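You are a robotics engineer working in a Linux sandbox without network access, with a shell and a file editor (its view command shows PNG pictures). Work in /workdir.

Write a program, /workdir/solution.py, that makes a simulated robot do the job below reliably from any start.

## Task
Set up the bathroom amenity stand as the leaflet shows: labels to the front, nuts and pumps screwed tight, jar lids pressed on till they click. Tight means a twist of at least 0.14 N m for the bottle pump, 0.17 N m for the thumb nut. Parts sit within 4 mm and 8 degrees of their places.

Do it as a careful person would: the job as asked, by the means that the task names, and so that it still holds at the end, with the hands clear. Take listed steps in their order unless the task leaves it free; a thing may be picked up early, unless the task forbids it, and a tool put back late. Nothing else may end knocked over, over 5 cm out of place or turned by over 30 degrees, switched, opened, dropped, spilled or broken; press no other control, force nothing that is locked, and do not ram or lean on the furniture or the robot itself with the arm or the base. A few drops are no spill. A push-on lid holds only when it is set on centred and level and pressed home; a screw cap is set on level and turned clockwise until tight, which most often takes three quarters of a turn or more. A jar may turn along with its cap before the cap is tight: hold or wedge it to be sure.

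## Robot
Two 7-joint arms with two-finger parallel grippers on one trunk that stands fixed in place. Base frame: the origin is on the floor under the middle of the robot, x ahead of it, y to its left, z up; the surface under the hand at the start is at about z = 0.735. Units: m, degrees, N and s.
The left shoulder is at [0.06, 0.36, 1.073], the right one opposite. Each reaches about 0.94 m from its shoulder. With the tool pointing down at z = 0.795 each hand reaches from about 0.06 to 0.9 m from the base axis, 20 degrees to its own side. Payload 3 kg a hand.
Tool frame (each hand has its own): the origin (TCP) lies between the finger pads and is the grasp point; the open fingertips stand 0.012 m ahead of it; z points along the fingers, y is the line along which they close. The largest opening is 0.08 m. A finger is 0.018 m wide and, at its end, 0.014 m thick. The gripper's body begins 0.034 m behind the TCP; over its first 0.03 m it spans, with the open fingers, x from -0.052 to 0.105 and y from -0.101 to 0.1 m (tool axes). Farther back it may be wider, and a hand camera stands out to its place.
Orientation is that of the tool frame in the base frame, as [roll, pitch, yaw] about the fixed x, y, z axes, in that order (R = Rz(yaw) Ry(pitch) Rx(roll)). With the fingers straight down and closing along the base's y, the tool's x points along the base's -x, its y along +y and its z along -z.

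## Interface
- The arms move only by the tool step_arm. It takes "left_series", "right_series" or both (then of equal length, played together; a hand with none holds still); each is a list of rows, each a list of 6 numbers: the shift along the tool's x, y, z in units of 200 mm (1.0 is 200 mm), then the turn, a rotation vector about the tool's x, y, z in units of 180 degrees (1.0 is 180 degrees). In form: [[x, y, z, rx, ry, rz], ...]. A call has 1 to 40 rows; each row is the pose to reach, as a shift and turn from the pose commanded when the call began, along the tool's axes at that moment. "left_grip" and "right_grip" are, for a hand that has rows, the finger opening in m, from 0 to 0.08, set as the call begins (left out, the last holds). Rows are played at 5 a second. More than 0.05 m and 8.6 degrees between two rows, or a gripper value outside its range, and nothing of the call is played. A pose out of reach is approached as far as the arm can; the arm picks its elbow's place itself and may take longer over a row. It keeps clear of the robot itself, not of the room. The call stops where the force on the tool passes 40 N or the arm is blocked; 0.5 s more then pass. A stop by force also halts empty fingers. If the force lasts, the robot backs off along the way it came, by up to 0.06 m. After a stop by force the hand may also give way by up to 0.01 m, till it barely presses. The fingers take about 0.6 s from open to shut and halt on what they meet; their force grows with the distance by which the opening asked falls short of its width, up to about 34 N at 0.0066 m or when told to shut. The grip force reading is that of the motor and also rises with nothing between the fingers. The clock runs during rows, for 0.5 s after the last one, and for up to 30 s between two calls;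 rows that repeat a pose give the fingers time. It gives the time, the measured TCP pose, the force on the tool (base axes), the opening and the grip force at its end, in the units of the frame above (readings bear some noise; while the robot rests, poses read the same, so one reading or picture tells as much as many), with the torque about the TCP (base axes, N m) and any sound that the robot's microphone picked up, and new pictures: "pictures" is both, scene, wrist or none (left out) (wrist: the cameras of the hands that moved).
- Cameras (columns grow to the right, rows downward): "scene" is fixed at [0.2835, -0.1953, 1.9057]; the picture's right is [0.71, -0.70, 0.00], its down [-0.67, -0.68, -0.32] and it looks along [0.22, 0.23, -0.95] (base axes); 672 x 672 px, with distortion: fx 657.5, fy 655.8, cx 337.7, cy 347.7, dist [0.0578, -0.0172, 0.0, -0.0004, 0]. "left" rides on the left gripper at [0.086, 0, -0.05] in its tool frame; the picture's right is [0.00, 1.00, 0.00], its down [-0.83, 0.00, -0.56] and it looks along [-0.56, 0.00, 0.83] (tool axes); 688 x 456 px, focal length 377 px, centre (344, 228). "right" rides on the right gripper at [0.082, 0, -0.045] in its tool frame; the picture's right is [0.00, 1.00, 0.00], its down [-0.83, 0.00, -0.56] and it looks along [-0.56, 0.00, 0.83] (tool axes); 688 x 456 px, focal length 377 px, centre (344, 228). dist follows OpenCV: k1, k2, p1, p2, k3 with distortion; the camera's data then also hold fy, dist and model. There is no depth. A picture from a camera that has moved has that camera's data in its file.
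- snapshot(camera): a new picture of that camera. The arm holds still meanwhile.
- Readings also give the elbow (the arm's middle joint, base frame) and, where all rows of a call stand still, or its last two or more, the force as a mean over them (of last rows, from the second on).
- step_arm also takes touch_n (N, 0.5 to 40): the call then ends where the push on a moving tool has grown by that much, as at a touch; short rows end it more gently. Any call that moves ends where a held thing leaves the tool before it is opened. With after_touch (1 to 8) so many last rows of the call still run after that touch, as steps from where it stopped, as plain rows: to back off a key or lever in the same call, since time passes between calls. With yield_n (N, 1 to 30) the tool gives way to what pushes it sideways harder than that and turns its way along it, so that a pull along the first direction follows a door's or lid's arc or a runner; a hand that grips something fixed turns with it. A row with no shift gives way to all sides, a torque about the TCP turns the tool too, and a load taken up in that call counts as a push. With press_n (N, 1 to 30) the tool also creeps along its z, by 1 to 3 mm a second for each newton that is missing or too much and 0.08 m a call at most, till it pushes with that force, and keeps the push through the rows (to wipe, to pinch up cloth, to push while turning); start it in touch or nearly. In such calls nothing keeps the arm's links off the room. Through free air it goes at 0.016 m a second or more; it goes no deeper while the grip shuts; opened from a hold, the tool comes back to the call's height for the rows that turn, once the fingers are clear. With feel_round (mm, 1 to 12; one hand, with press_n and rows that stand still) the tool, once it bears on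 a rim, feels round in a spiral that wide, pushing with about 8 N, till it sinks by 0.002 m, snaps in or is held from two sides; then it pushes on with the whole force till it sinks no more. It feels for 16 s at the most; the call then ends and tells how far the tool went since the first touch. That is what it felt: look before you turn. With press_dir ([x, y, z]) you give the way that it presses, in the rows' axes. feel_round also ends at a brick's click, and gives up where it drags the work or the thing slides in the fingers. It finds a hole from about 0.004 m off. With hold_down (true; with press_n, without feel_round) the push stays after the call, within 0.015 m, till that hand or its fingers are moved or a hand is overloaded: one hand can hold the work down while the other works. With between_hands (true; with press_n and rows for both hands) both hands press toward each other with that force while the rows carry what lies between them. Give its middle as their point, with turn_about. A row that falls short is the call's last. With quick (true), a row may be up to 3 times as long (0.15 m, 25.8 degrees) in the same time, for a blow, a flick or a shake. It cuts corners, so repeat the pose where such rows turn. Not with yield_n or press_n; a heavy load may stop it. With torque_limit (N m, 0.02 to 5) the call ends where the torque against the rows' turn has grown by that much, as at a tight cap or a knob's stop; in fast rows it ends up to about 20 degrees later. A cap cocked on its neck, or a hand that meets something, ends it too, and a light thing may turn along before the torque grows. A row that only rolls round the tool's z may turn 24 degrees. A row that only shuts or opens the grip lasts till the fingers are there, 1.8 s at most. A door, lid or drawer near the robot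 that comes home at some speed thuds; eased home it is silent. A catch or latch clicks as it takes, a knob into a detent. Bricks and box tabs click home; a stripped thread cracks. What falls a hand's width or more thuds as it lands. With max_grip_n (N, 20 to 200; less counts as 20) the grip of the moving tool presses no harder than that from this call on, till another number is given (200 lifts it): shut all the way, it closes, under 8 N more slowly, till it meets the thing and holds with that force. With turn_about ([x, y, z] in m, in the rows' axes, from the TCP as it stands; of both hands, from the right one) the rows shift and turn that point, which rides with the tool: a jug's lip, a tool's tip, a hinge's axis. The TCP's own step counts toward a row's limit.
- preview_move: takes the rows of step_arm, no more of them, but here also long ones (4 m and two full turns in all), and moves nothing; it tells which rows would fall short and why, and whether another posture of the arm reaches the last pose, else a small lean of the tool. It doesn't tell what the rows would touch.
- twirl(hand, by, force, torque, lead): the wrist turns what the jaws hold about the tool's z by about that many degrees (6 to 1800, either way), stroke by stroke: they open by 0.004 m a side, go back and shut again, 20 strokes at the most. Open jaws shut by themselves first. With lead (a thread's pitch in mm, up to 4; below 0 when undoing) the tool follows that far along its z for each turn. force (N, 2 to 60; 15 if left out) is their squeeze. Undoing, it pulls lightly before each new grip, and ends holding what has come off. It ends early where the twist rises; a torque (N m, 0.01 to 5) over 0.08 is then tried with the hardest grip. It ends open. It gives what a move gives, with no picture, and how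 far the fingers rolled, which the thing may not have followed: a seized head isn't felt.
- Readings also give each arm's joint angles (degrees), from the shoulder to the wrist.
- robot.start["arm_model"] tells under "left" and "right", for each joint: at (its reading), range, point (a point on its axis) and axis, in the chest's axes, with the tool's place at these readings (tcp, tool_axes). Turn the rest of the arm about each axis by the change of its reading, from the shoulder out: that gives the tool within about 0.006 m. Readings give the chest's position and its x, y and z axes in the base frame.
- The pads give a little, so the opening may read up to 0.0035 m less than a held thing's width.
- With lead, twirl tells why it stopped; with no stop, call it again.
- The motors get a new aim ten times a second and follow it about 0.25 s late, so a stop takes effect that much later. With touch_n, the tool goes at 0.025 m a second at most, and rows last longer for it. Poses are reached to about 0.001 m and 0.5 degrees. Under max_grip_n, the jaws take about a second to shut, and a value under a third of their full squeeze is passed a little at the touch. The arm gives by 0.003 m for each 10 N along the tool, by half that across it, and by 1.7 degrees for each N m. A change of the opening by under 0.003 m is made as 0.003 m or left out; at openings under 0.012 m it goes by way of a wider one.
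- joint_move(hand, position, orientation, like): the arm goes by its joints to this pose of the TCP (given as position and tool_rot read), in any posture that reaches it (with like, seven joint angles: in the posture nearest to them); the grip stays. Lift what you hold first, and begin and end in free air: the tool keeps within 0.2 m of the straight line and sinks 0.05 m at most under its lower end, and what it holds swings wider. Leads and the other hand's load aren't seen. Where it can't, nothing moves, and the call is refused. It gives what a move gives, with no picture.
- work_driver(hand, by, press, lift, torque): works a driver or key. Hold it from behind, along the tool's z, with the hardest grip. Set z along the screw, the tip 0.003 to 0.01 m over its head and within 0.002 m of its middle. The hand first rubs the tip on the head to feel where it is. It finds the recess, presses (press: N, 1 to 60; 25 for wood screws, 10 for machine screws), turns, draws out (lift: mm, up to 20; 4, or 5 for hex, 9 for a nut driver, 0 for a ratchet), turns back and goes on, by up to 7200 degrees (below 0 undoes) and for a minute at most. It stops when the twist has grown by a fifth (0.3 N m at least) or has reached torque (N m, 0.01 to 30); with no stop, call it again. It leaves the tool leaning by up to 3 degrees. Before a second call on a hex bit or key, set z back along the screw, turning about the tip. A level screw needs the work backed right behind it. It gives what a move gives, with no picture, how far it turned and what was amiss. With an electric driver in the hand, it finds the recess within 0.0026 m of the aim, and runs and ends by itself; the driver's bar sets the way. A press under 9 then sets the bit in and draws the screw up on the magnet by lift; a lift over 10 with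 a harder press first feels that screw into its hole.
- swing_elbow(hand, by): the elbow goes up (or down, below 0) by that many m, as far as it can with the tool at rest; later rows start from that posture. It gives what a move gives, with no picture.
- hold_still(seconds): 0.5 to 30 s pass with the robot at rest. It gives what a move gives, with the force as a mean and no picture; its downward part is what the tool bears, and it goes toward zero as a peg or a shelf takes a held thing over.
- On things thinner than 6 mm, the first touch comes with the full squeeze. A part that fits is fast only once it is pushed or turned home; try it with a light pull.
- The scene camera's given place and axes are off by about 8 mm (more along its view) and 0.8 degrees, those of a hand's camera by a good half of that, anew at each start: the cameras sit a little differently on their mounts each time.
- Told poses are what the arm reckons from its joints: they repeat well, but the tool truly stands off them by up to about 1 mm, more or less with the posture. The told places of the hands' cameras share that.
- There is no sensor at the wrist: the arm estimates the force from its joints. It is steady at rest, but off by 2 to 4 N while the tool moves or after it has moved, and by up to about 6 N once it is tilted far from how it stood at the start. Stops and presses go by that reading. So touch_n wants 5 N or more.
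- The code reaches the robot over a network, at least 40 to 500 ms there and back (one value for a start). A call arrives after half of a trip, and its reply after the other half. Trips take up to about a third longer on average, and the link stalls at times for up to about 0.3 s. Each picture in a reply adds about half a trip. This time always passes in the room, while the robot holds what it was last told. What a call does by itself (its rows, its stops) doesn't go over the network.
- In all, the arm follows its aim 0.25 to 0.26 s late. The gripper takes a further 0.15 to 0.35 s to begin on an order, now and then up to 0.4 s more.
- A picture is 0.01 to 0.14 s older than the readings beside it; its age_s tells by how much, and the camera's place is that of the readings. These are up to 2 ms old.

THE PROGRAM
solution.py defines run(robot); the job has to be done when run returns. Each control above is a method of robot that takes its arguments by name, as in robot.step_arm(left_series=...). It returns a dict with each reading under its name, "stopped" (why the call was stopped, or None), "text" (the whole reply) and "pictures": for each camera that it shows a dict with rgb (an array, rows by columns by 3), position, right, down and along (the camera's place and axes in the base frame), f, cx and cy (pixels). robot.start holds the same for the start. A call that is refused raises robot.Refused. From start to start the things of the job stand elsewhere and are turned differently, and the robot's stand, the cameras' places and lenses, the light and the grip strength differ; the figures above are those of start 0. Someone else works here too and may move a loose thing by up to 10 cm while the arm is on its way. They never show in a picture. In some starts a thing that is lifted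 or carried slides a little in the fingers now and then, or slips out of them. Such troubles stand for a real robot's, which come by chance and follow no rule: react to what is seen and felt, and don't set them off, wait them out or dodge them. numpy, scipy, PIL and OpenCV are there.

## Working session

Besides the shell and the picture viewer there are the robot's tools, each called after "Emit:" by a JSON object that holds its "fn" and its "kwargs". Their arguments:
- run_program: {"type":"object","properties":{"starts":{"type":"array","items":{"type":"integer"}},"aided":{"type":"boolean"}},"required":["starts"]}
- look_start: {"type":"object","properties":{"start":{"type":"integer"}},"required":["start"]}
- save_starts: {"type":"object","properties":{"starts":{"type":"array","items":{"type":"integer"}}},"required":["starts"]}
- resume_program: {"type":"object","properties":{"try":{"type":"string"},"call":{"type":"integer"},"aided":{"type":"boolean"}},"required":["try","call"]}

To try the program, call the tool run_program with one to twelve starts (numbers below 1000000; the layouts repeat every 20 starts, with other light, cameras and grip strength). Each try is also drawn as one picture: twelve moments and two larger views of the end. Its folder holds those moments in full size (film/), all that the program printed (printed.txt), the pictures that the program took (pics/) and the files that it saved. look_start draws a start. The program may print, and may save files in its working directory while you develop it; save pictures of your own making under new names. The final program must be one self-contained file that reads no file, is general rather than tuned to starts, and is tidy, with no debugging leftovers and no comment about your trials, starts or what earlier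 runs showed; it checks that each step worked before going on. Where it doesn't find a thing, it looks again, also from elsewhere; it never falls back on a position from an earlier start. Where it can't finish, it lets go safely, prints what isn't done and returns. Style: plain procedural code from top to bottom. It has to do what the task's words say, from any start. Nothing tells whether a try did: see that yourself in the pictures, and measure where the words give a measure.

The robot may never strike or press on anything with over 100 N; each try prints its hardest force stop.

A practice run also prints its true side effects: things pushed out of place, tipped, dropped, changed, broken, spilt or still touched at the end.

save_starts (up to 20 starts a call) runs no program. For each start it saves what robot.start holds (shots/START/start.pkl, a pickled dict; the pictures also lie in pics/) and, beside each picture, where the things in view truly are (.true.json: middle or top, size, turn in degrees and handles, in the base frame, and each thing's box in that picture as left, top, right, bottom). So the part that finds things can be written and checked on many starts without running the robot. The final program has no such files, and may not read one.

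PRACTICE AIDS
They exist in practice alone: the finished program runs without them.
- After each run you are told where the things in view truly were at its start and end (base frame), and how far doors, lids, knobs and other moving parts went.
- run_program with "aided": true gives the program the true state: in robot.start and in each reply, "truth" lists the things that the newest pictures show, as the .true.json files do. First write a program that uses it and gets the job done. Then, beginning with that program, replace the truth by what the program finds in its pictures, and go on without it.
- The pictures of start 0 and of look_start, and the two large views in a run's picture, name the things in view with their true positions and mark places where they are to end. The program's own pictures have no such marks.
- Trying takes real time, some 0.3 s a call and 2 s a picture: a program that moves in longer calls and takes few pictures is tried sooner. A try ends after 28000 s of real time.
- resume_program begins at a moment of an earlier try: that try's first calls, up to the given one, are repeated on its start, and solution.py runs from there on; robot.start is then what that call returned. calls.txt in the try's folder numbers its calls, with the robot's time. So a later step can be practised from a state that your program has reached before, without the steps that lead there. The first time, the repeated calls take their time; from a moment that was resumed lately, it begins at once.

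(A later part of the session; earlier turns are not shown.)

```bash
cd /workdir; ls; ls src dev; wc -l src/*.py; cat src/build.sh
```

```text
__pycache__
dev
pics
runs
shots
solution.py
src
start0
dev:
base0.py
base1.py
cal0.py
cal14.pkl
fake.py
mont.py
off.py
ortho.py
shape0.py
side.py
t_det.py

src:
a_shapes.py
b_arm.py
build.sh
c_camera.py
d_vision.py
y_survey_test.py
z_dev.py
  238 src/a_shapes.py
  248 src/b_arm.py
  237 src/c_camera.py
  346 src/d_vision.py
   26 src/y_survey_test.py
   32 src/z_dev.py
 1127 total
#!/bin/bash
# usage: build.sh part...   (dev build)   |  build.sh final
cd /workdir/src
if [ "$1" = final ]; then cat [a-h]_*.py | grep -v '# DEV$' > ../solution.py
else cat "$@" z_dev.py > ../solution.py; fi
python3 -m py_compile ../solution.py && wc -l ../solution.py
```

```bash
cd /workdir; cat src/a_shapes.py
```

```text
"""Sets up the bathroom amenity stand.

Lengths are in mm and angles in degrees. A pose is a 4 x 4 matrix in the stand's frame: the origin
lies on the table under the middle of the stand, x points to its back, y to its left and z up.
"""
import cv2
import numpy as np
from scipy.optimize import least_squares
from scipy.spatial import ConvexHull
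from scipy.spatial.transform import Rotation

# ---------------------------------------------------------------- poses

UP = np.array([0.0, 0.0, 1.0])
DOWN = np.diag([-1.0, 1.0, -1.0, 1.0])


def pose(x=0.0, y=0.0, z=0.0, yaw=0.0, pitch=0.0, roll=0.0):
    turn = Rotation.from_euler("xyz", [roll, pitch, yaw], degrees=True)
    return frame(turn.as_matrix(), [x, y, z])


def frame(axes, origin):
    """Pose, or array of poses, with these axes and this origin."""
    result = np.zeros(np.shape(axes)[:-2] + (4, 4))
    result[..., :3, :3], result[..., :3, 3], result[..., 3, 3] = axes, origin, 1.0
    return result


def nudge(step):
    """Pose, or array of poses, from a shift and a rotation vector."""
    step = np.asarray(step, float)
    return frame(Rotation.from_rotvec(step[..., 3:], degrees=True).as_matrix(), step[..., :3])


def as_step(place):
    return np.r_[place[:3, 3], Rotation.from_matrix(place[:3, :3]).as_rotvec(degrees=True)]


def shifted(place, shift):
    return frame(place[..., :3, :3], place[..., :3, 3] + shift)


def inv(place):
    return np.linalg.inv(place)


def moved(place, points):
    return points @ np.swapaxes(place[..., :3, :3], -1, -2) + place[..., None, :3, 3]


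def norm(vectors):
    return np.linalg.norm(vectors, axis=-1)


def unit(vectors):
    return vectors / (norm(vectors)[..., None] + 1e-9)


def dot(a, b):
    return (a * b).sum(-1)


def angle(a, b):
    return np.degrees(np.arccos(np.clip(dot(unit(a), unit(b)), -1, 1)))


# ---------------------------------------------------------------- shapes


def ring(z, a, b=None, corner=None, count=40):
    """Level outline at height z: a circle, or a rectangle with round corners."""
    b, corner = b or a, a if corner is None else corner
    t = (np.arange(count) + 0.5) * 2 * np.pi / count
    x = np.sign(np.cos(t)) * (a - corner) + corner * np.cos(t)
    y = np.sign(np.sin(t)) * (b - corner) + corner * np.sin(t)
    return np.c_[x, y, np.full(count, z)]


def stack(*rings):
    """Corner points of a convex solid."""
    return np.vstack([ring(*sizes) for sizes in rings])


def block(x0, x1, y0, y1, z0, z1, corner=0.0, place=np.eye(4)):
    """Box with round upright edges: its pose, half sizes and corner radius."""
    middle = pose((x0 + x1) / 2, (y0 + y1) / 2, (z0 + z1) / 2)
    return place @ middle, np.abs([x1 - x0, y1 - y0, z1 - z0]) / 2, corner


def rod(radius, z0, z1, x=0.0, y=0.0):
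    return block(x - radius, x + radius, y - radius, y + radius, z0, z1, radius)


def bundle(blocks):
    """The blocks as arrays: inverse poses, half sizes and corner radii."""
    places, halves, corners = zip(*blocks)
    return inv(np.array(places)), np.array(halves), np.array(corners, float)


def distances(blocks, points):
    """Signed distance from each block of a bundle to each point."""
    inverse, half, corner = blocks
    local = np.abs(moved(inverse, points)) - half[:, None]
    x, y = local[..., 0] + corner[:, None], local[..., 1] + corner[:, None]
    side = np.hypot(np.maximum(x, 0), np.maximum(y, 0)) + np.minimum(np.maximum(x, y), 0)
    side, z = side - corner[:, None], local[..., 2]
    return np.hypot(np.maximum(side, 0), np.maximum(z, 0)) + np.minimum(np.maximum(side, z), 0)


def shell(blocks, spacing):
    """Points that cover the surface of these blocks."""
    points = []
    for place, half, corner in blocks:
        axes = [np.linspace(-h, h, int(np.ceil(2 * h / spacing)) + 1) for h in half]
        grid = np.stack(np.meshgrid(*axes), -1).reshape(-1, 3)
        grid = grid[(np.abs(grid) > half - 1e-6).any(1)]
        core = np.clip(grid[:, :2], corner - half[:2], half[:2] - corner)
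        out = grid[:, :2] - core
        grid[:, :2] = core + unit(out) * np.minimum(norm(out), corner)[:, None]
        points.append(moved(place, grid))
    return np.vstack(points)


def grips(width, middles, yaws, leans, cost=0.0, backs=(0,)):
    """Ways to hold a thing: the tool's pose in the thing's frame, the width there and a cost."""
    return [(pose(*middle, yaw, lean) @ DOWN @ pose(z=-back), width, cost + 0.15 * rank + back / 20)
            for rank, middle in enumerate(middles) for yaw in yaws for lean in leans for back in backs]


ROUND, SQUARE = range(0, 360, 15), range(0, 360, 90)
SLIGHT = (0, 6, -6, 12, -12, 19, -19, 26, -26, 34, -34)
STEEP = SLIGHT + (45, -45, 56, -56, 68, -68, 79, -79, 90, -90, 101, -101, 112, -112)
LABEL = np.array([[-22, -17.1, 23], [-22, 17.1, 23], [-22, 17.1, 62.7], [-22, -17.1, 62.7]])
ON_ITS_SIDE = [pose(pitch=90) @ pose(yaw=yaw) for yaw in SQUARE]

# solids: convex pieces of the outline; lines: sharp edges, with the way they face; blocks: the room
# that the thing takes; yaws: turns about its axis that leave its place the same; rests: ways to lie.
KINDS = {
    "bottle": dict(
        solids=[stack((0, 20, 20, 3), (2.5, 22, 22, 4.8), (76, 22, 22, 4.8), (79, 19, 19, 3.8)),
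                stack((79, 10.7), (101, 10.7), (102, 10))],
        lines=[(ring(102, 7.7), UP), (LABEL, np.array([-1.0, 0, 0]))],
        blocks=[block(-22, 22, -22, 22, 0, 79, 4.8), rod(10.7, 79, 102)],
        grips=grips(21.4, [(0, 0, 95)], ROUND, SLIGHT)
        + grips(44, [(0, 0, 48), (0, 0, 60), (0, 0, 35), (0, 0, 72), (0, 0, 22)], SQUARE, STEEP, 0.3, (0, 10, 18)),
        yaws=[0], rests=ON_ITS_SIDE),
    "bar": dict(
        solids=[stack((0, 19, 130, 0, 4), (8, 19, 130, 0, 4))],
        lines=[(ring(8, 12.4) + [0, y, 0], UP) for y in (-65, 0, 65)]
        + [(ring(8, 3.7, count=16) + [0, y, 0], UP) for y in (-115, 115)],
        blocks=[block(-19, 19, -130, 130, 0, 8)],
        grips=grips(38, [(0, 0, 13.7), (0, 0, 9)], (90, 270), (0,))
        + grips(38, [(0, y, z) for y in (0, 20, -20) for z in (14.7, 9)], (90, 270), SLIGHT[1:], 0.3),
        yaws=[0, 180], rests=[]),
    "nut": dict(
        solids=[stack((0, 11.8), (11, 11.8), (17, 10.4))],
        lines=[(ring(17, 10.4), UP)],
        blocks=[rod(11.8, 0, 17)],
        grips=grips(23, [(0, 0, 14.5)], ROUND, STEEP),
        yaws=ROUND, rests=ON_ITS_SIDE[:1]),
    "pump": dict(
        solids=[stack((0, 15), (16.5, 15), (19, 13)), stack((23, 11), (36, 11), (37, 10)),
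                stack((30.5, 10, 3.5, 0, 4), (37, 10, 3.5, 0, 4)) - [15, 0, 0],
                stack((-73, 2.5, 2.5, 2.5, 12), (0, 2.5, 2.5, 2.5, 12))],
        lines=[],
        blocks=[rod(15, 0, 17), rod(11, 17, 37), block(-25, 0, -3.5, 3.5, 30.5, 37), rod(2.5, -73, 0)],
        grips=grips(30, [(0, 0, 14)], ROUND, SLIGHT),
        yaws=[0], rests=ON_ITS_SIDE),
    "sign": dict(
        solids=[stack((0, 2.4, 27.5, 0, 4), (74, 2.4, 27.5, 0, 4))],
        lines=[],
        blocks=[block(-2.4, 2.4, -27.5, 27.5, 0, 74)],
        grips=grips(4.8, [(0, 0, 68)], (90, 270), SLIGHT),
        yaws=[0, 180], rests=ON_ITS_SIDE[:1]),
    "jar": dict(
        solids=[stack((0, 22), (52, 22))],
        lines=[(ring(52, 18.5), UP), (ring(52, 22), UP)],
        blocks=[rod(22, 0, 52)],
        grips=grips(44, [(0, 0, 44), (0, 0, 50), (0, 0, 30)], ROUND, STEEP),
        yaws=ROUND, rests=ON_ITS_SIDE[:1]),
    "lid": dict(
        solids=[stack((6.5, 22.5), (16.5, 22.5), (17.5, 22)), stack((0, 18.3), (6.5, 18.3))],
        lines=[(ring(17.5, 22), UP)],
        blocks=[rod(22.5, 6.5, 17.5), rod(18.3, 0, 6.5)],
        grips=grips(44.5, [(0, 0, 19)], ROUND, SLIGHT),
        yaws=ROUND, rests=[pose(pitch=180)]),
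    "mug": dict(
        solids=[stack((0, 24.9), (1.5, 25.9), (78, 28.6))],
        lines=[(ring(78, 25.3), UP), (ring(78, 28.6), UP)],
        blocks=[rod(27.3, 0, 39), rod(28.6, 39, 78)],
        grips=grips(57, [(0, 0, 70), (0, 0, 77), (0, 0, 52), (0, 0, 38)], ROUND, STEEP),
        yaws=ROUND, rests=[pose(pitch=88)]),
    "dish": dict(
        solids=[stack((0, 25.7, 37, 5.4), (24, 26.7, 38, 5.4))],
        lines=[(ring(24, 23.7, 35, 2.4), UP), (ring(24, 26.7, 38, 5.4), UP)],
        blocks=[block(-26.7, 26.7, -38, 38, 0, 3, 5.4), block(-26.7, -23.7, -35, 35, 3, 24),
                block(23.7, 26.7, -35, 35, 3, 24), block(-24, 24, -38, -35, 3, 24),
                block(-24, 24, 35, 38, 3, 24)],
        grips=grips(53.4, [(0, 0, 20)], (90, 270), SLIGHT)
        + grips(3, [(x, 0, 21) for x in (-25.2, 25.2)], (90, 270), SLIGHT, 0.3),
        yaws=[0, 180], rests=[pose(pitch=180)] + ON_ITS_SIDE[:1]),
    "soap": dict(
        solids=[stack(*[(z, 18 - cut, 28 - cut, 7.7 - cut)
                        for rise, cut in ((6.7, 0), (3.5, 0.8), (1.1, 3.1), (0, 6.5))
                        for z in (rise, 26 - rise)])],
        lines=[],
        blocks=[block(-18, 18, -28, 28, 0, 26, 7.7)],
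        grips=grips(56, [(0, 0, 27.5)], (0, 180), SLIGHT[:5])
        + grips(36, [(0, 0, 20)], (90, 270), STEEP, 0.3),
        yaws=[0, 180], rests=ON_ITS_SIDE[:2]),
}

# The stand: heights, light-floored pockets (x, y, half sizes, corner radius) and posts.
BOARD, FLOOR, SLAB, POST, STUD = 9.0, 16.9, 27.4, 98.0, 115.0
SLAB_OUTLINE = (-1.0, 0.0, 85.35, 186.7, 0.0)
POCKETS = [(45, y, 22.5, 22.5, 0) for y in (107, 42, -23)] \
    + [(-45, y, 27.1, 27.1, 27.1) for y in (148, 78)] \
    + [(-45, y, 22.6, 22.6, 22.6) for y in (12, -50)] + [(-45, -132.2, 27.65, 38.8, 0)]
POSTS = (157, -73)

# What stands fixed round the stand. The first blocks are tops on which things rest.
TOPS = [block(-385, 485, -614, 659, -100, 0), block(-120, 188, -428, 428, -50, BOARD),
        block(-86.4, 84.4, -186.7, 186.7, -50, SLAB)]
FIXTURES = [rod(8, SLAB, POST, 45, y) for y in POSTS] + [rod(2.7, POST, STUD, 45, y) for y in POSTS] \
    + [block(120, 165, 231, 414, 82, 90), block(120, 165, 231, 238, 0, 82),
       block(120, 165, 407, 414, 0, 82), block(10, 60, -412, -398, 0, 23),
       block(130, 180, 84, 92, 0, 21), block(130, 180, -92, -84, 0, 21)]
WALLS = [block(35, 900, 533, 760, -100, 1500), block(-900, 900, -900, -614, -100, 1500),
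         block(485, 900, -900, 900, -100, 1500),
         block(0, 200, -335, 335, -100, 310, place=pose(212, pitch=24))]

# ---------------------------------------------------------------- state

arms = {}    # for each hand: readings, calibration and what it holds
things = {}  # for each part: kind, colour, pose and whether it is in its place
link = {}    # the robot and its last reply
```

```bash
cd /workdir; cat src/b_arm.py
```

```text
# ---------------------------------------------------------------- the arms

ROLL_RANGE = {"left": (-209, 119), "right": (-119, 209)}
LENS, LENS_AXIS = np.array([86.0, 0.0, -50.0]), np.array([-0.563, 0.0, 0.826])
FINGER = shell([block(-9, 9, 0, 14, -7, 12.5), block(-10.5, 10.5, 1, 17, -22, -7),
                block(-13, 13, 1, 26, -34, -22)], 4.7)
PALM = shell([block(-20, 20, -103, 103, -110, -34, 6), block(-53, -28, -18, 18, -82, -44),
              block(-14, 14, -14, 14, -14, 14, place=pose(96, 0, -65, pitch=-34)),
              block(-35, 35, -5, 5, -5, 5, place=pose(55, 0, -83, pitch=-24))], 9)
CUFF = shell([block(-45, 45, -45, 97, -160, -106, 25), block(-6, 6, -105, -45, -135, -106)], 14)


def hand_points(width):
    """Points on the hand in the tool's frame, and how far each has to keep from things."""
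    finger = FINGER + [0, width / 2, 0]
    points = np.vstack([finger, finger * [1, -1, 1], PALM, CUFF])
    return points, np.repeat([0.7, 2.0, 5.0], [2 * len(FINGER), len(PALM), len(CUFF)])


def posture(hand, tools):
    """How the arm would stand at these tool poses, with its elbow up."""
    shoulder = moved(inv(arms[hand]["stand"]), arms[hand]["shoulder"][None])[0]
    along, point = tools[..., :3, 2], tools[..., :3, 3]

    def across(vector, axis):
        return vector - dot(vector, axis)[..., None] * axis

    outward = unit((point - shoulder) * [1, 1, 0])
    offset = unit(across(outward, along))
    for _ in range(5):
        wrist = point - 207 * along - 88 * offset
        span, line = norm(wrist - shoulder), unit(wrist - shoulder)
        bend = np.arccos(np.clip((393 ** 2 + span ** 2 - 327 ** 2) / (2 * 393 * span), -1, 1)) + 0.211
        forearm = line * np.cos(bend)[..., None] - unit(across(UP, line)) * np.sin(bend)[..., None]
        offset = unit(across(forearm + 0.25 * outward, along))
    back = -tools[..., :3, 0]
    roll = np.degrees(np.arctan2(dot(np.cross(back, offset), along), dot(back, offset)))
    middle = np.mean(ROLL_RANGE[hand])
    return dict(wrist=wrist, forearm=forearm, side=np.cross(offset, along), span=span,
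                roll=(roll - middle + 180) % 360 - 180 + middle,
                fold=np.degrees(np.arctan2(dot(forearm, offset), dot(forearm, along))),
                twist=angle(offset, across(outward, along)))


def strain(hand, tools):
    """Cost of holding the tool at these poses; infinite where the arm can't."""
    arm = posture(hand, tools)
    lean = angle(tools[..., :3, 2], -UP)
    spare = np.minimum(arm["roll"] - ROLL_RANGE[hand][0], ROLL_RANGE[hand][1] - arm["roll"])
    able = (arm["span"] < 713) & (arm["span"] > 270) & (spare > 16 + 0.25 * lean) \
        & (arm["fold"] > 0.3 * lean - 3) & (arm["twist"] < 70)
    cost = lean / 20 + np.maximum(arm["span"] - 690, 0) / 25 + np.maximum(45 - spare, 0) / 25 \
        + np.maximum(20 - arm["fold"], 0) / 20
    return np.where(able, cost, np.inf)


def blocks_of(name, place):
    return [(place @ own, half, corner) for own, half, corner in KINDS[things[name]["kind"]]["blocks"]]


def part_blocks(without=()):
    """The blocks of all parts whose places are known."""
    return [piece for name, thing in things.items() if thing["pose"] is not None and name not in without
            for piece in blocks_of(name, thing["pose"])]


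def obstacles(hand, without=(), more=()):
    """Everything that this hand could run into, as a bundle that begins with the tops."""
    idle = moved(inv(arms[hand]["stand"]), rest_point(other(hand))[None])[0]
    idle_arm = block(-450, 60, -110, 135, -15, 500, place=pose(*idle))
    return bundle(TOPS + FIXTURES + WALLS + part_blocks(without) + [idle_arm] + list(more))


def gaps(hand, tool, body, blocks):
    """Spare room between each block and the arm, whose hand and load are given as body."""
    points, needs = moved(tool, body[0]), body[1]
    arm = posture(hand, tool)
    wrist, side, forearm, axis = arm["wrist"], arm["side"], arm["forearm"], tool[:3, 2]
    balls = np.array([tool[:3, 3] - 185 * axis, tool[:3, 3] - 245 * axis, wrist, wrist + 45 * side,
                      wrist + 85 * side, wrist + 75 * side - 80 * forearm,
                      wrist + 55 * side - 160 * forearm, wrist - 250 * forearm, points.mean(0)])
    reach = norm(points - balls[-1]).max()
    clear = distances(blocks, balls) - [58, 58, 66, 62, 58, 55, 55, 70, reach]
    near = clear[:, -1] < 25
    clear[near, -1] = (distances([part[near] for part in blocks], points) - needs).min(1)
    return clear.min(1)


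def other(hand):
    return "left" if hand == "right" else "right"


def rest_point(hand):
    """Where an idle hand waits, in the base frame."""
    return arms[hand]["shoulder"] + [370, 0, -10]


def reading(hand, name):
    return link["reply"][f"{hand}_{name}"]


def told_pose(hand):
    axes = Rotation.from_euler("xyz", reading(hand, "tool_rot"), degrees=True).as_matrix()
    return frame(axes, 1000 * np.array(reading(hand, "position")))


def tool_pose(hand):
    return inv(arms[hand]["stand"]) @ told_pose(hand)


def opening(hand):
    return 1000 * reading(hand, "gripper_width")


def roll_of(hand):
    return reading(hand, "joint angles")[6] * (1 if hand == "left" else -1)


def play(hand, steps, width=None, **options):
    """Plays steps (shift and rotation vector in the tool's axes) and tells why they stopped."""
    options[f"{hand}_series"] = (np.array(steps, float) / [200, 200, 200, 180, 180, 180]).tolist()
    if width is not None:
        options[f"{hand}_grip"] = float(np.clip(width, 0, 80)) / 1000
    link["reply"] = link["robot"].step_arm(**options)
    link["heard"] += link["reply"]["text"].partition("heard:")[2].partition("\n")[0]
    log_call(hand, steps, width, options)  # DEV
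    return link["reply"]["stopped"]


def follow(hand, path, width=None, picture=False, **options):
    """Moves through these poses, in as many calls as it takes; tells why it stopped."""
    while path:
        start = tool_pose(hand)
        path = between(start, path[0], 48, 8.4) + path[1:]
        steps = [as_step(inv(start) @ place) for place in path[:40]]
        count = next((i for i, step in enumerate(steps) if norm(step[3:]) > 150), len(steps))
        path = path[count:]
        if picture and not path:
            options["pictures"] = "wrist"
        stopped = play(hand, steps[:count], width, **options)
        if stopped:
            return stopped
    return None


def between(start, goal, shift=45.0, turn=8.0, laps=0):
    """Even steps from start to goal; laps adds whole turns about the vertical."""
    change = Rotation.from_matrix(goal[:3, :3] @ start[:3, :3].T)
    quaternion = change.as_quat(canonical=True)
    yaw = np.degrees(2 * np.arctan2(quaternion[2], quaternion[3])) + 360 * laps
    tip = (Rotation.from_rotvec(-yaw * UP, degrees=True) * change).as_rotvec(degrees=True)
    way = goal[:3, 3] - start[:3, 3]
    count = int(max(1, np.ceil(norm(way) / shift), np.ceil((abs(yaw) + norm(tip)) / turn)))
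    parts = np.arange(1, count + 1)[:, None] / count
    turns = Rotation.from_rotvec(parts * yaw * UP, degrees=True) \
        * Rotation.from_rotvec(parts * tip, degrees=True)
    return list(frame(turns.as_matrix() @ start[:3, :3], start[:3, 3] + parts * way))


def swing(hand, start, goal):
    """Steps from start to goal that turn the way the last joint allows, or None."""
    for laps in (0, 1, -1):
        path = between(start, goal, laps=laps)
        arm = posture(hand, np.array([start] + path))
        if np.abs(np.diff(arm["roll"])).max() < 90 and arm["span"][1:].max() < 716 \
                and arm["span"][1:].min() > 240 and arm["twist"][1:].max() < 80:
            return path
    return None


def load_points(hand, width):
    """Like hand_points, with the thing in the hand added."""
    points, needs = hand_points(width)
    if arms[hand]["holds"]:
        name, grip = arms[hand]["holds"], arms[hand]["grip"]
        load = moved(inv(grip), shell(KINDS[things[name]["kind"]]["blocks"], 7))
        points, needs = np.vstack([points, load]), np.r_[needs, np.full(len(load), 1.0)]
    return points, needs


def route(hand, goal, width):
    """Path to the goal: up as far as is needed, across and down. None if there is none."""
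    start, blocks = tool_pose(hand), obstacles(hand, [arms[hand]["holds"]])
    body = load_points(hand, width)
    base = max(start[2, 3], goal[2, 3])
    if not arms[hand]["holds"] and norm((goal - start)[:2, 3]) > 40:
        base = max(base, 150)
    inward = unit((moved(inv(arms[hand]["stand"]), rest_point(hand)[None])[0] - start[:3, 3]) * [1, 1, 0])
    best, best_merit = None, -np.inf
    for detour in (False, True):
        for rise in (0, 25, 50, 80, 120, 170):
            first, last = (shifted(end, UP * (base + rise - end[2, 3])) for end in (start, goal))
            corners = [first, last]
            if detour:
                pivot = first[:3, 3] + 150 * inward
                corners[1:1] = [frame(first[:3, :3], pivot), frame(last[:3, :3], pivot)]
            legs = [swing(hand, a, b) for a, b in zip(corners, corners[1:])]
            if None in legs:
                continue
            across = [first] + sum(legs, [])
            room = min(gaps(hand, place, body, blocks).min() for place in across)
            merit = min(room, 18) - 0.03 * rise - 3 * detour
            if room > 0 and merit > best_merit:
                up = between(start, first, 35) + [first] if first[2, 3] > start[2, 3] + 1 else []
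                down = [last] + between(last, goal, 35) if last[2, 3] > goal[2, 3] + 1 else []
                best, best_merit = up + sum((leg + leg[-1:] for leg in legs), [])[:-1] + down, merit
            if best_merit > 18 - 0.03 * rise - 3 * detour - 0.7:
                return best
    return best


def travel(hand, goal, width=None, picture=False):
    """Brings the tool to the goal through free air, after the other hand has made way."""
    if not arms[other(hand)]["resting"]:
        rest(other(hand))
    arms[hand]["resting"] = False
    go(hand, goal, width, picture)


def go(hand, goal, width=None, picture=False):
    path = route(hand, goal, max(opening(hand), width or 0))
    if path is None:
        raise RuntimeError(f"no free way for the {hand} hand")
    stopped = follow(hand, path + [goal] * 2, width, picture)
    miss = as_step(inv(goal) @ tool_pose(hand))
    if stopped or norm(miss[:3]) > 6 or norm(miss[3:]) > 4:
        raise RuntimeError(f"the {hand} hand didn't arrive: {stopped}")


def rest(hand):
    go(hand, inv(arms[hand]["stand"]) @ pose(*rest_point(hand)) @ DOWN)
    arms[hand]["resting"] = True


def wake(robot):
    """Takes the first readings and draws both hands back to where they wait."""
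    link.update(robot=robot, reply=robot.start, heard="")
    chest = 1000 * np.array(robot.start["chest position"])
    for hand in ROLL_RANGE:
        arms[hand] = dict(shoulder=chest + 1000 * np.array(robot.start["arm_model"][hand]["point"][0]),
                          stand=np.eye(4), mount=np.eye(4), holds=None, grip=None, resting=True,
                          gain=np.ones(3, np.float32))
    for hand in ROLL_RANGE:
        start, goal = tool_pose(hand), pose(*rest_point(hand)) @ DOWN
        back = frame(start[:3, :3], [goal[0, 3], start[1, 3], goal[2, 3]])
        follow(hand, between(start, back) + between(back, goal), 80)
```

```bash
cd /workdir; cat src/c_camera.py
```

```text
# ---------------------------------------------------------------- cameras


def take_view(hand):
    """The picture of the last reply, with what is needed to measure in it."""
    picture = link["reply"]["pictures"][hand]
    axes = Rotation.from_matrix(np.c_[picture["right"], picture["down"], picture["along"]]).as_matrix()
    view = dict(hand=hand, told=frame(axes, 1000 * np.array(picture["position"])),
                tool=told_pose(hand), width=opening(hand), focal=picture["f"],
                centre=np.array([picture["cx"], picture["cy"]]) - 0.5)
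    view["load"] = (arms[hand]["holds"], arms[hand]["grip"])
    view["rgb"] = cv2.GaussianBlur(np.asarray(picture["rgb"], np.float32), (0, 0), 0.7)
    log_view(view, picture)  # DEV
    return view


def camera_pose(view):
    arm = arms[view["hand"]]
    return inv(arm["stand"]) @ view["told"] @ arm["mount"]


def pixels(view, points):
    """Where points that are given in the camera's frame show in the picture."""
    return view["centre"] + view["focal"] * points[..., :2] / np.maximum(points[..., 2:], 5.0)


def in_picture(view, spots):
    return (np.abs(spots - view["centre"]) < view["centre"] - 5).all(-1)


def sample(image, spots):
    flat = spots.reshape(-1, spots.shape[-2], 2).astype(np.float32)
    values = cv2.remap(image, flat, None, cv2.INTER_LINEAR, borderMode=cv2.BORDER_REPLICATE)
    return values.reshape(spots.shape[:-1] + image.shape[2:])


def slopes(image, spots, normals, reach):
    """Change of colour across an edge, at offsets of up to reach pixels from each spot."""
    offsets = np.arange(-reach - 1, reach + 1.01, 0.5)
    line = spots[:, None] + offsets[:, None] * normals[:, None]
    along = (normals[:, ::-1] * [1, -1])[:, None]
    profile = sum(sample(image, line + k * along) for k in (-1, 0, 1)) / 3
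    return offsets[1:-1], profile[:, 2:] - profile[:, :-2]


def peaks(offsets, response):
    """Offset and height of the highest point of each row."""
    top, rows = np.clip(response.argmax(1), 1, len(offsets) - 2), np.arange(len(response))
    before, height, after = (response[rows, top + k] for k in (-1, 0, 1))
    fine = 0.5 * (before - after) / np.minimum(before - 2 * height + after, -1e-9)
    return offsets[top] + 0.5 * np.clip(fine, -1, 1), height


def hidden(points, eye, blocks):
    """Tells for each point whether a block stands between it and the eye."""
    inverse, half, corner = blocks
    size = (half - 0.15 * corner[:, None] * [1, 1, 0])[:, None]
    start = moved(inverse, points + 2.5 * unit(eye - points))
    way = moved(inverse, eye[None]) - start
    way[np.abs(way) < 1e-9] = 1e-9
    low, high = (-size - start) / way, (size - start) / way
    enter, leave = np.minimum(low, high).max(-1), np.maximum(low, high).min(-1)
    return (np.maximum(enter, 0) < np.minimum(leave, 1)).any(0)


def screens(view, name=None):
    """What can hide the named thing in the view, as a bundle that begins with the tops."""
    tool, half = inv(arms[view["hand"]]["stand"]) @ view["tool"], view["width"] / 2
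    blocks = [block(-depth, depth, side * (half - 0.5), side * (half + thick), z0, z1, place=tool)
              for side in (1, -1) for depth, thick, z0, z1 in ((10, 15, -10, 13.5), (14, 27, -40, -10))]
    held, grip = view["load"]
    if held not in (None, name):
        blocks += blocks_of(held, tool @ inv(grip))
    return bundle(TOPS + FIXTURES + WALLS[:1] + blocks + part_blocks([name, held]))


def above_tops(blocks):
    return [part[len(TOPS):] for part in blocks]


def viewpoints(target, distance):
    """Tool poses from which the hand's camera looks at the target."""
    turns = np.array([pose(yaw=yaw, pitch=lean) @ DOWN
                      for yaw in range(0, 360, 20) for lean in (0, 20, -18, -34)])
    return shifted(turns, target - turns[:, :3, :3] @ (LENS + distance * LENS_AXIS))


def look(hand, target, distance, earlier=(), name=None):
    """Takes a picture of the target, or the named thing there, from another side than before."""
    tools = np.vstack([viewpoints(target, distance), viewpoints(target, distance + 70)])
    eyes, here = moved(tools, LENS[None])[:, 0], tool_pose(hand)
    cost = 0.5 * strain(hand, tools) + np.repeat([0, 0.8], len(tools) // 2) \
        + np.abs(posture(hand, tools)["roll"] - roll_of(hand)) / 200 + norm(tools[:, :3, 3] - here[:3, 3]) / 500
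    for view in earlier:
        apart = angle(eyes - target, camera_pose(view)[:3, 3] - target)
        cost += 4 * np.maximum(1 - apart / 55, 0) ** 2
    blocks, body = obstacles(hand, more=[block(-400, 500, -700, 700, -100, 115)]), hand_points(80)
    if name:
        screen = bundle(FIXTURES + WALLS[:1] + part_blocks([name]))
        around = target + np.mgrid[-1:2, -1:2, 0:2].reshape(3, -1).T * [15, 15, 10]
        cost += [4 * hidden(around, eye, screen).mean() for eye in eyes]
    for index in np.argsort(cost):
        if np.isfinite(cost[index]) and gaps(hand, tools[index], body, blocks).min() > 15 \
                and route(hand, tools[index], 80):
            travel(hand, tools[index], 80, picture=True)
            return take_view(hand)
    raise RuntimeError(f"the {hand} hand can't look there")


# ---------------------------------------------------------------- finding the stand


def spot_stand(view):
    """Rough pose of the stand in the base frame, from the pattern of its light pockets."""
    grey = np.log(cv2.GaussianBlur(view["rgb"].mean(2), (0, 0), 1.5) + 10)
    probes = np.array([[(x + i * (a + 5), y + j * (b + 5), SLAB)
                        for i, j in ((0, 0), (1, 0), (-1, 0), (0, 1), (0, -1))]
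                       for x, y, a, b, _ in POCKETS]).reshape(-1, 3)
    origins = np.mgrid[400:850:4.0, -350:350:4.0, 735:736].reshape(3, -1).T
    best = (-np.inf, None)
    for yaw in range(-20, 21, 2):
        spots = pixels(view, moved(inv(view["told"]), origins[:, None] + moved(pose(yaw=yaw), probes)))
        light = sample(grey, spots).reshape(len(origins), -1, 5)
        contrast = np.clip(light[..., :1] - light[..., 1:], -0.6, 0.6).mean((1, 2))
        contrast *= in_picture(view, spots).mean(1)
        if contrast.max() > best[0]:
            best = (contrast.max(), pose(*origins[contrast.argmax()], yaw))
    log("stand contrast", best[0], as_step(best[1]))  # DEV
    return best[1] if best[0] > 0.3 else None


def stand_edges(view, reach):
    """Edges of the pockets and of the slab: their points, and where and how they run in the view."""
    camera = camera_pose(view)
    eye, found = camera[:3, 3], []
    for x, y, a, b, corner in POCKETS + [SLAB_OUTLINE]:
        if corner:
            rim = ring(SLAB, a, count=32)
            outward = unit(rim * [1, 1, 0])
        else:
            steps = np.linspace(-0.85, 0.85, 8 if a < 50 else 20)
            sides = [(sign, t) for sign in (1, -1) for t in steps]
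            square = np.array(sides + [side[::-1] for side in sides])
            rim = np.c_[square * [a, b], np.full(len(square), SLAB)]
            outward = np.c_[np.trunc(square), np.zeros(len(square))]
        rim = rim + [x, y, 0]
        far = dot(eye - rim, outward) < 0
        if a < 50:
            rim[far, 2] = FLOOR
            opposite = np.where(far, SLAB, FLOOR)
            crossing = rim + (eye - rim) * ((opposite - rim[:, 2]) / (eye[2] - rim[:, 2]))[:, None]
            usable = distances(bundle([block(x - a, x + a, y - b, y + b, 0, 60, corner)]), crossing)[0] < -0.3
        else:
            usable = far
        found.append(np.c_[rim, outward, np.full(len(rim), -1 if a < 50 else 1)][usable])
    found = np.vstack(found)
    points, outward, sign = found[:, :3], found[:, 3:6], found[:, 6:]
    spots, ahead, beyond = (pixels(view, moved(inv(camera), points + 0.1 * way))
                            for way in (0, np.cross(UP, outward), outward))
    normals = unit(ahead - spots)[:, ::-1] * [1, -1]
    normals *= np.sign(dot(beyond - spots, normals))[:, None]
    offsets, change = slopes(view["rgb"], spots, normals, reach)
    offset, height = peaks(offsets, change.mean(2) * sign)
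    good = (height > 4) & in_picture(view, spots) & ~hidden(points, eye, above_tops(screens(view)))
    return points[good], (spots + offset[:, None] * normals)[good], normals[good]


def calibrate(hand, views, reaches):
    """Fits the stand's pose and the camera's seat on this hand; tells the typical miss in pixels."""
    arm = arms[hand]
    for reach in reaches:
        edges = [stand_edges(view, reach) for view in views]
        stand = arm["stand"]

        def misses(change):
            place, mount = stand @ nudge(change[:6]), nudge(change[6:])
            rows = [dot(pixels(view, moved(inv(view["told"] @ mount) @ place, points)) - spots, normals)
                    for view, (points, spots, normals) in zip(views, edges)]
            return np.concatenate(rows + [change[6:] / [20, 20, 30, 2, 2, 2], 170 * place[:2, 2], 20 * change[2:3]])

        fit = least_squares(misses, np.r_[np.zeros(6), as_step(arm["mount"])], loss="cauchy",
                            f_scale=reach / 4, x_scale="jac", max_nfev=10)
        arm["stand"], arm["mount"] = stand @ nudge(fit.x[:6]), nudge(fit.x[6:])
    log("calibrated", hand, as_step(arm["stand"]), as_step(arm["mount"]), np.median(np.abs(fit.fun)), len(fit.fun))  # DEV
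    return np.median(np.abs(fit.fun))


def balance_white(hand, views):
    """Sets the gains under which the pockets' floors have their known shade."""
    floors, shades = np.array([(x, y, (FLOOR + SLAB) / 2) for x, y, *_ in POCKETS]), []
    for view in views:
        camera = camera_pose(view)
        spots = pixels(view, moved(inv(camera), floors))
        shown = in_picture(view, spots) & ~hidden(floors, camera[:3, 3], above_tops(screens(view)))
        shades.append(sample(view["rgb"], spots)[shown])
    shades = np.vstack(shades)
    lit = shades[shades.sum(1) > np.median(shades.sum(1))]
    arms[hand]["gain"] = (np.array([176, 175, 161]) / np.median(lit, 0)).astype(np.float32)
    log("gain", arms[hand]["gain"])  # DEV


def find_stand():
    """Finds the stand from above."""
    for hand, x, y in (("left", 450, 50), ("right", 450, -50), ("left", 380, 150), ("right", 380, -150)):
        home, goal = tool_pose(hand), pose(x, y, 1110) @ DOWN
        follow(hand, between(home, goal) + [goal] * 2, picture=True)
        stand = spot_stand(take_view(hand))
        if stand is not None:
            arms[hand].update(stand=stand, resting=False)
            arms[other(hand)]["stand"] = stand
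            return hand
        follow(hand, between(goal, home))
    raise RuntimeError("the stand isn't to be seen")


def roll(hand, degrees, sink=0.0, width=None, rate=23.5, hold=0, **options):
    """Turns the tool about its own axis, clockwise as seen from behind, while it goes ahead by sink."""
    count = max(1, int(np.ceil(abs(degrees) / rate)))
    steps = [[0, 0, sink * k / count, 0, 0, degrees * k / count] for k in range(1, count + 1)]
    return play(hand, steps + steps[-1:] * hold, width, **options)


def measure_stand(hand):
    """Calibrates this hand's camera by rolling it round over the stand; gives the views."""
    tools = np.array([pose(-25, 60 if hand == "left" else -20, 205, yaw) @ DOWN for yaw in range(0, 360, 5)])
    first = np.abs(posture(hand, tools)["roll"] - (ROLL_RANGE[hand][1] - 25)).argmin()
    travel(hand, tools[first], 80, picture=True)
    views = [take_view(hand)]
    for _ in range(4):
        roll(hand, 69, hold=2, pictures="wrist")
        views.append(take_view(hand))
    if calibrate(hand, views, (20, 16, 12, 8, 5, 3, 2, 2)) > 0.4:
        raise RuntimeError("the stand's pockets can't be measured")
    balance_white(hand, views)
    return views
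```

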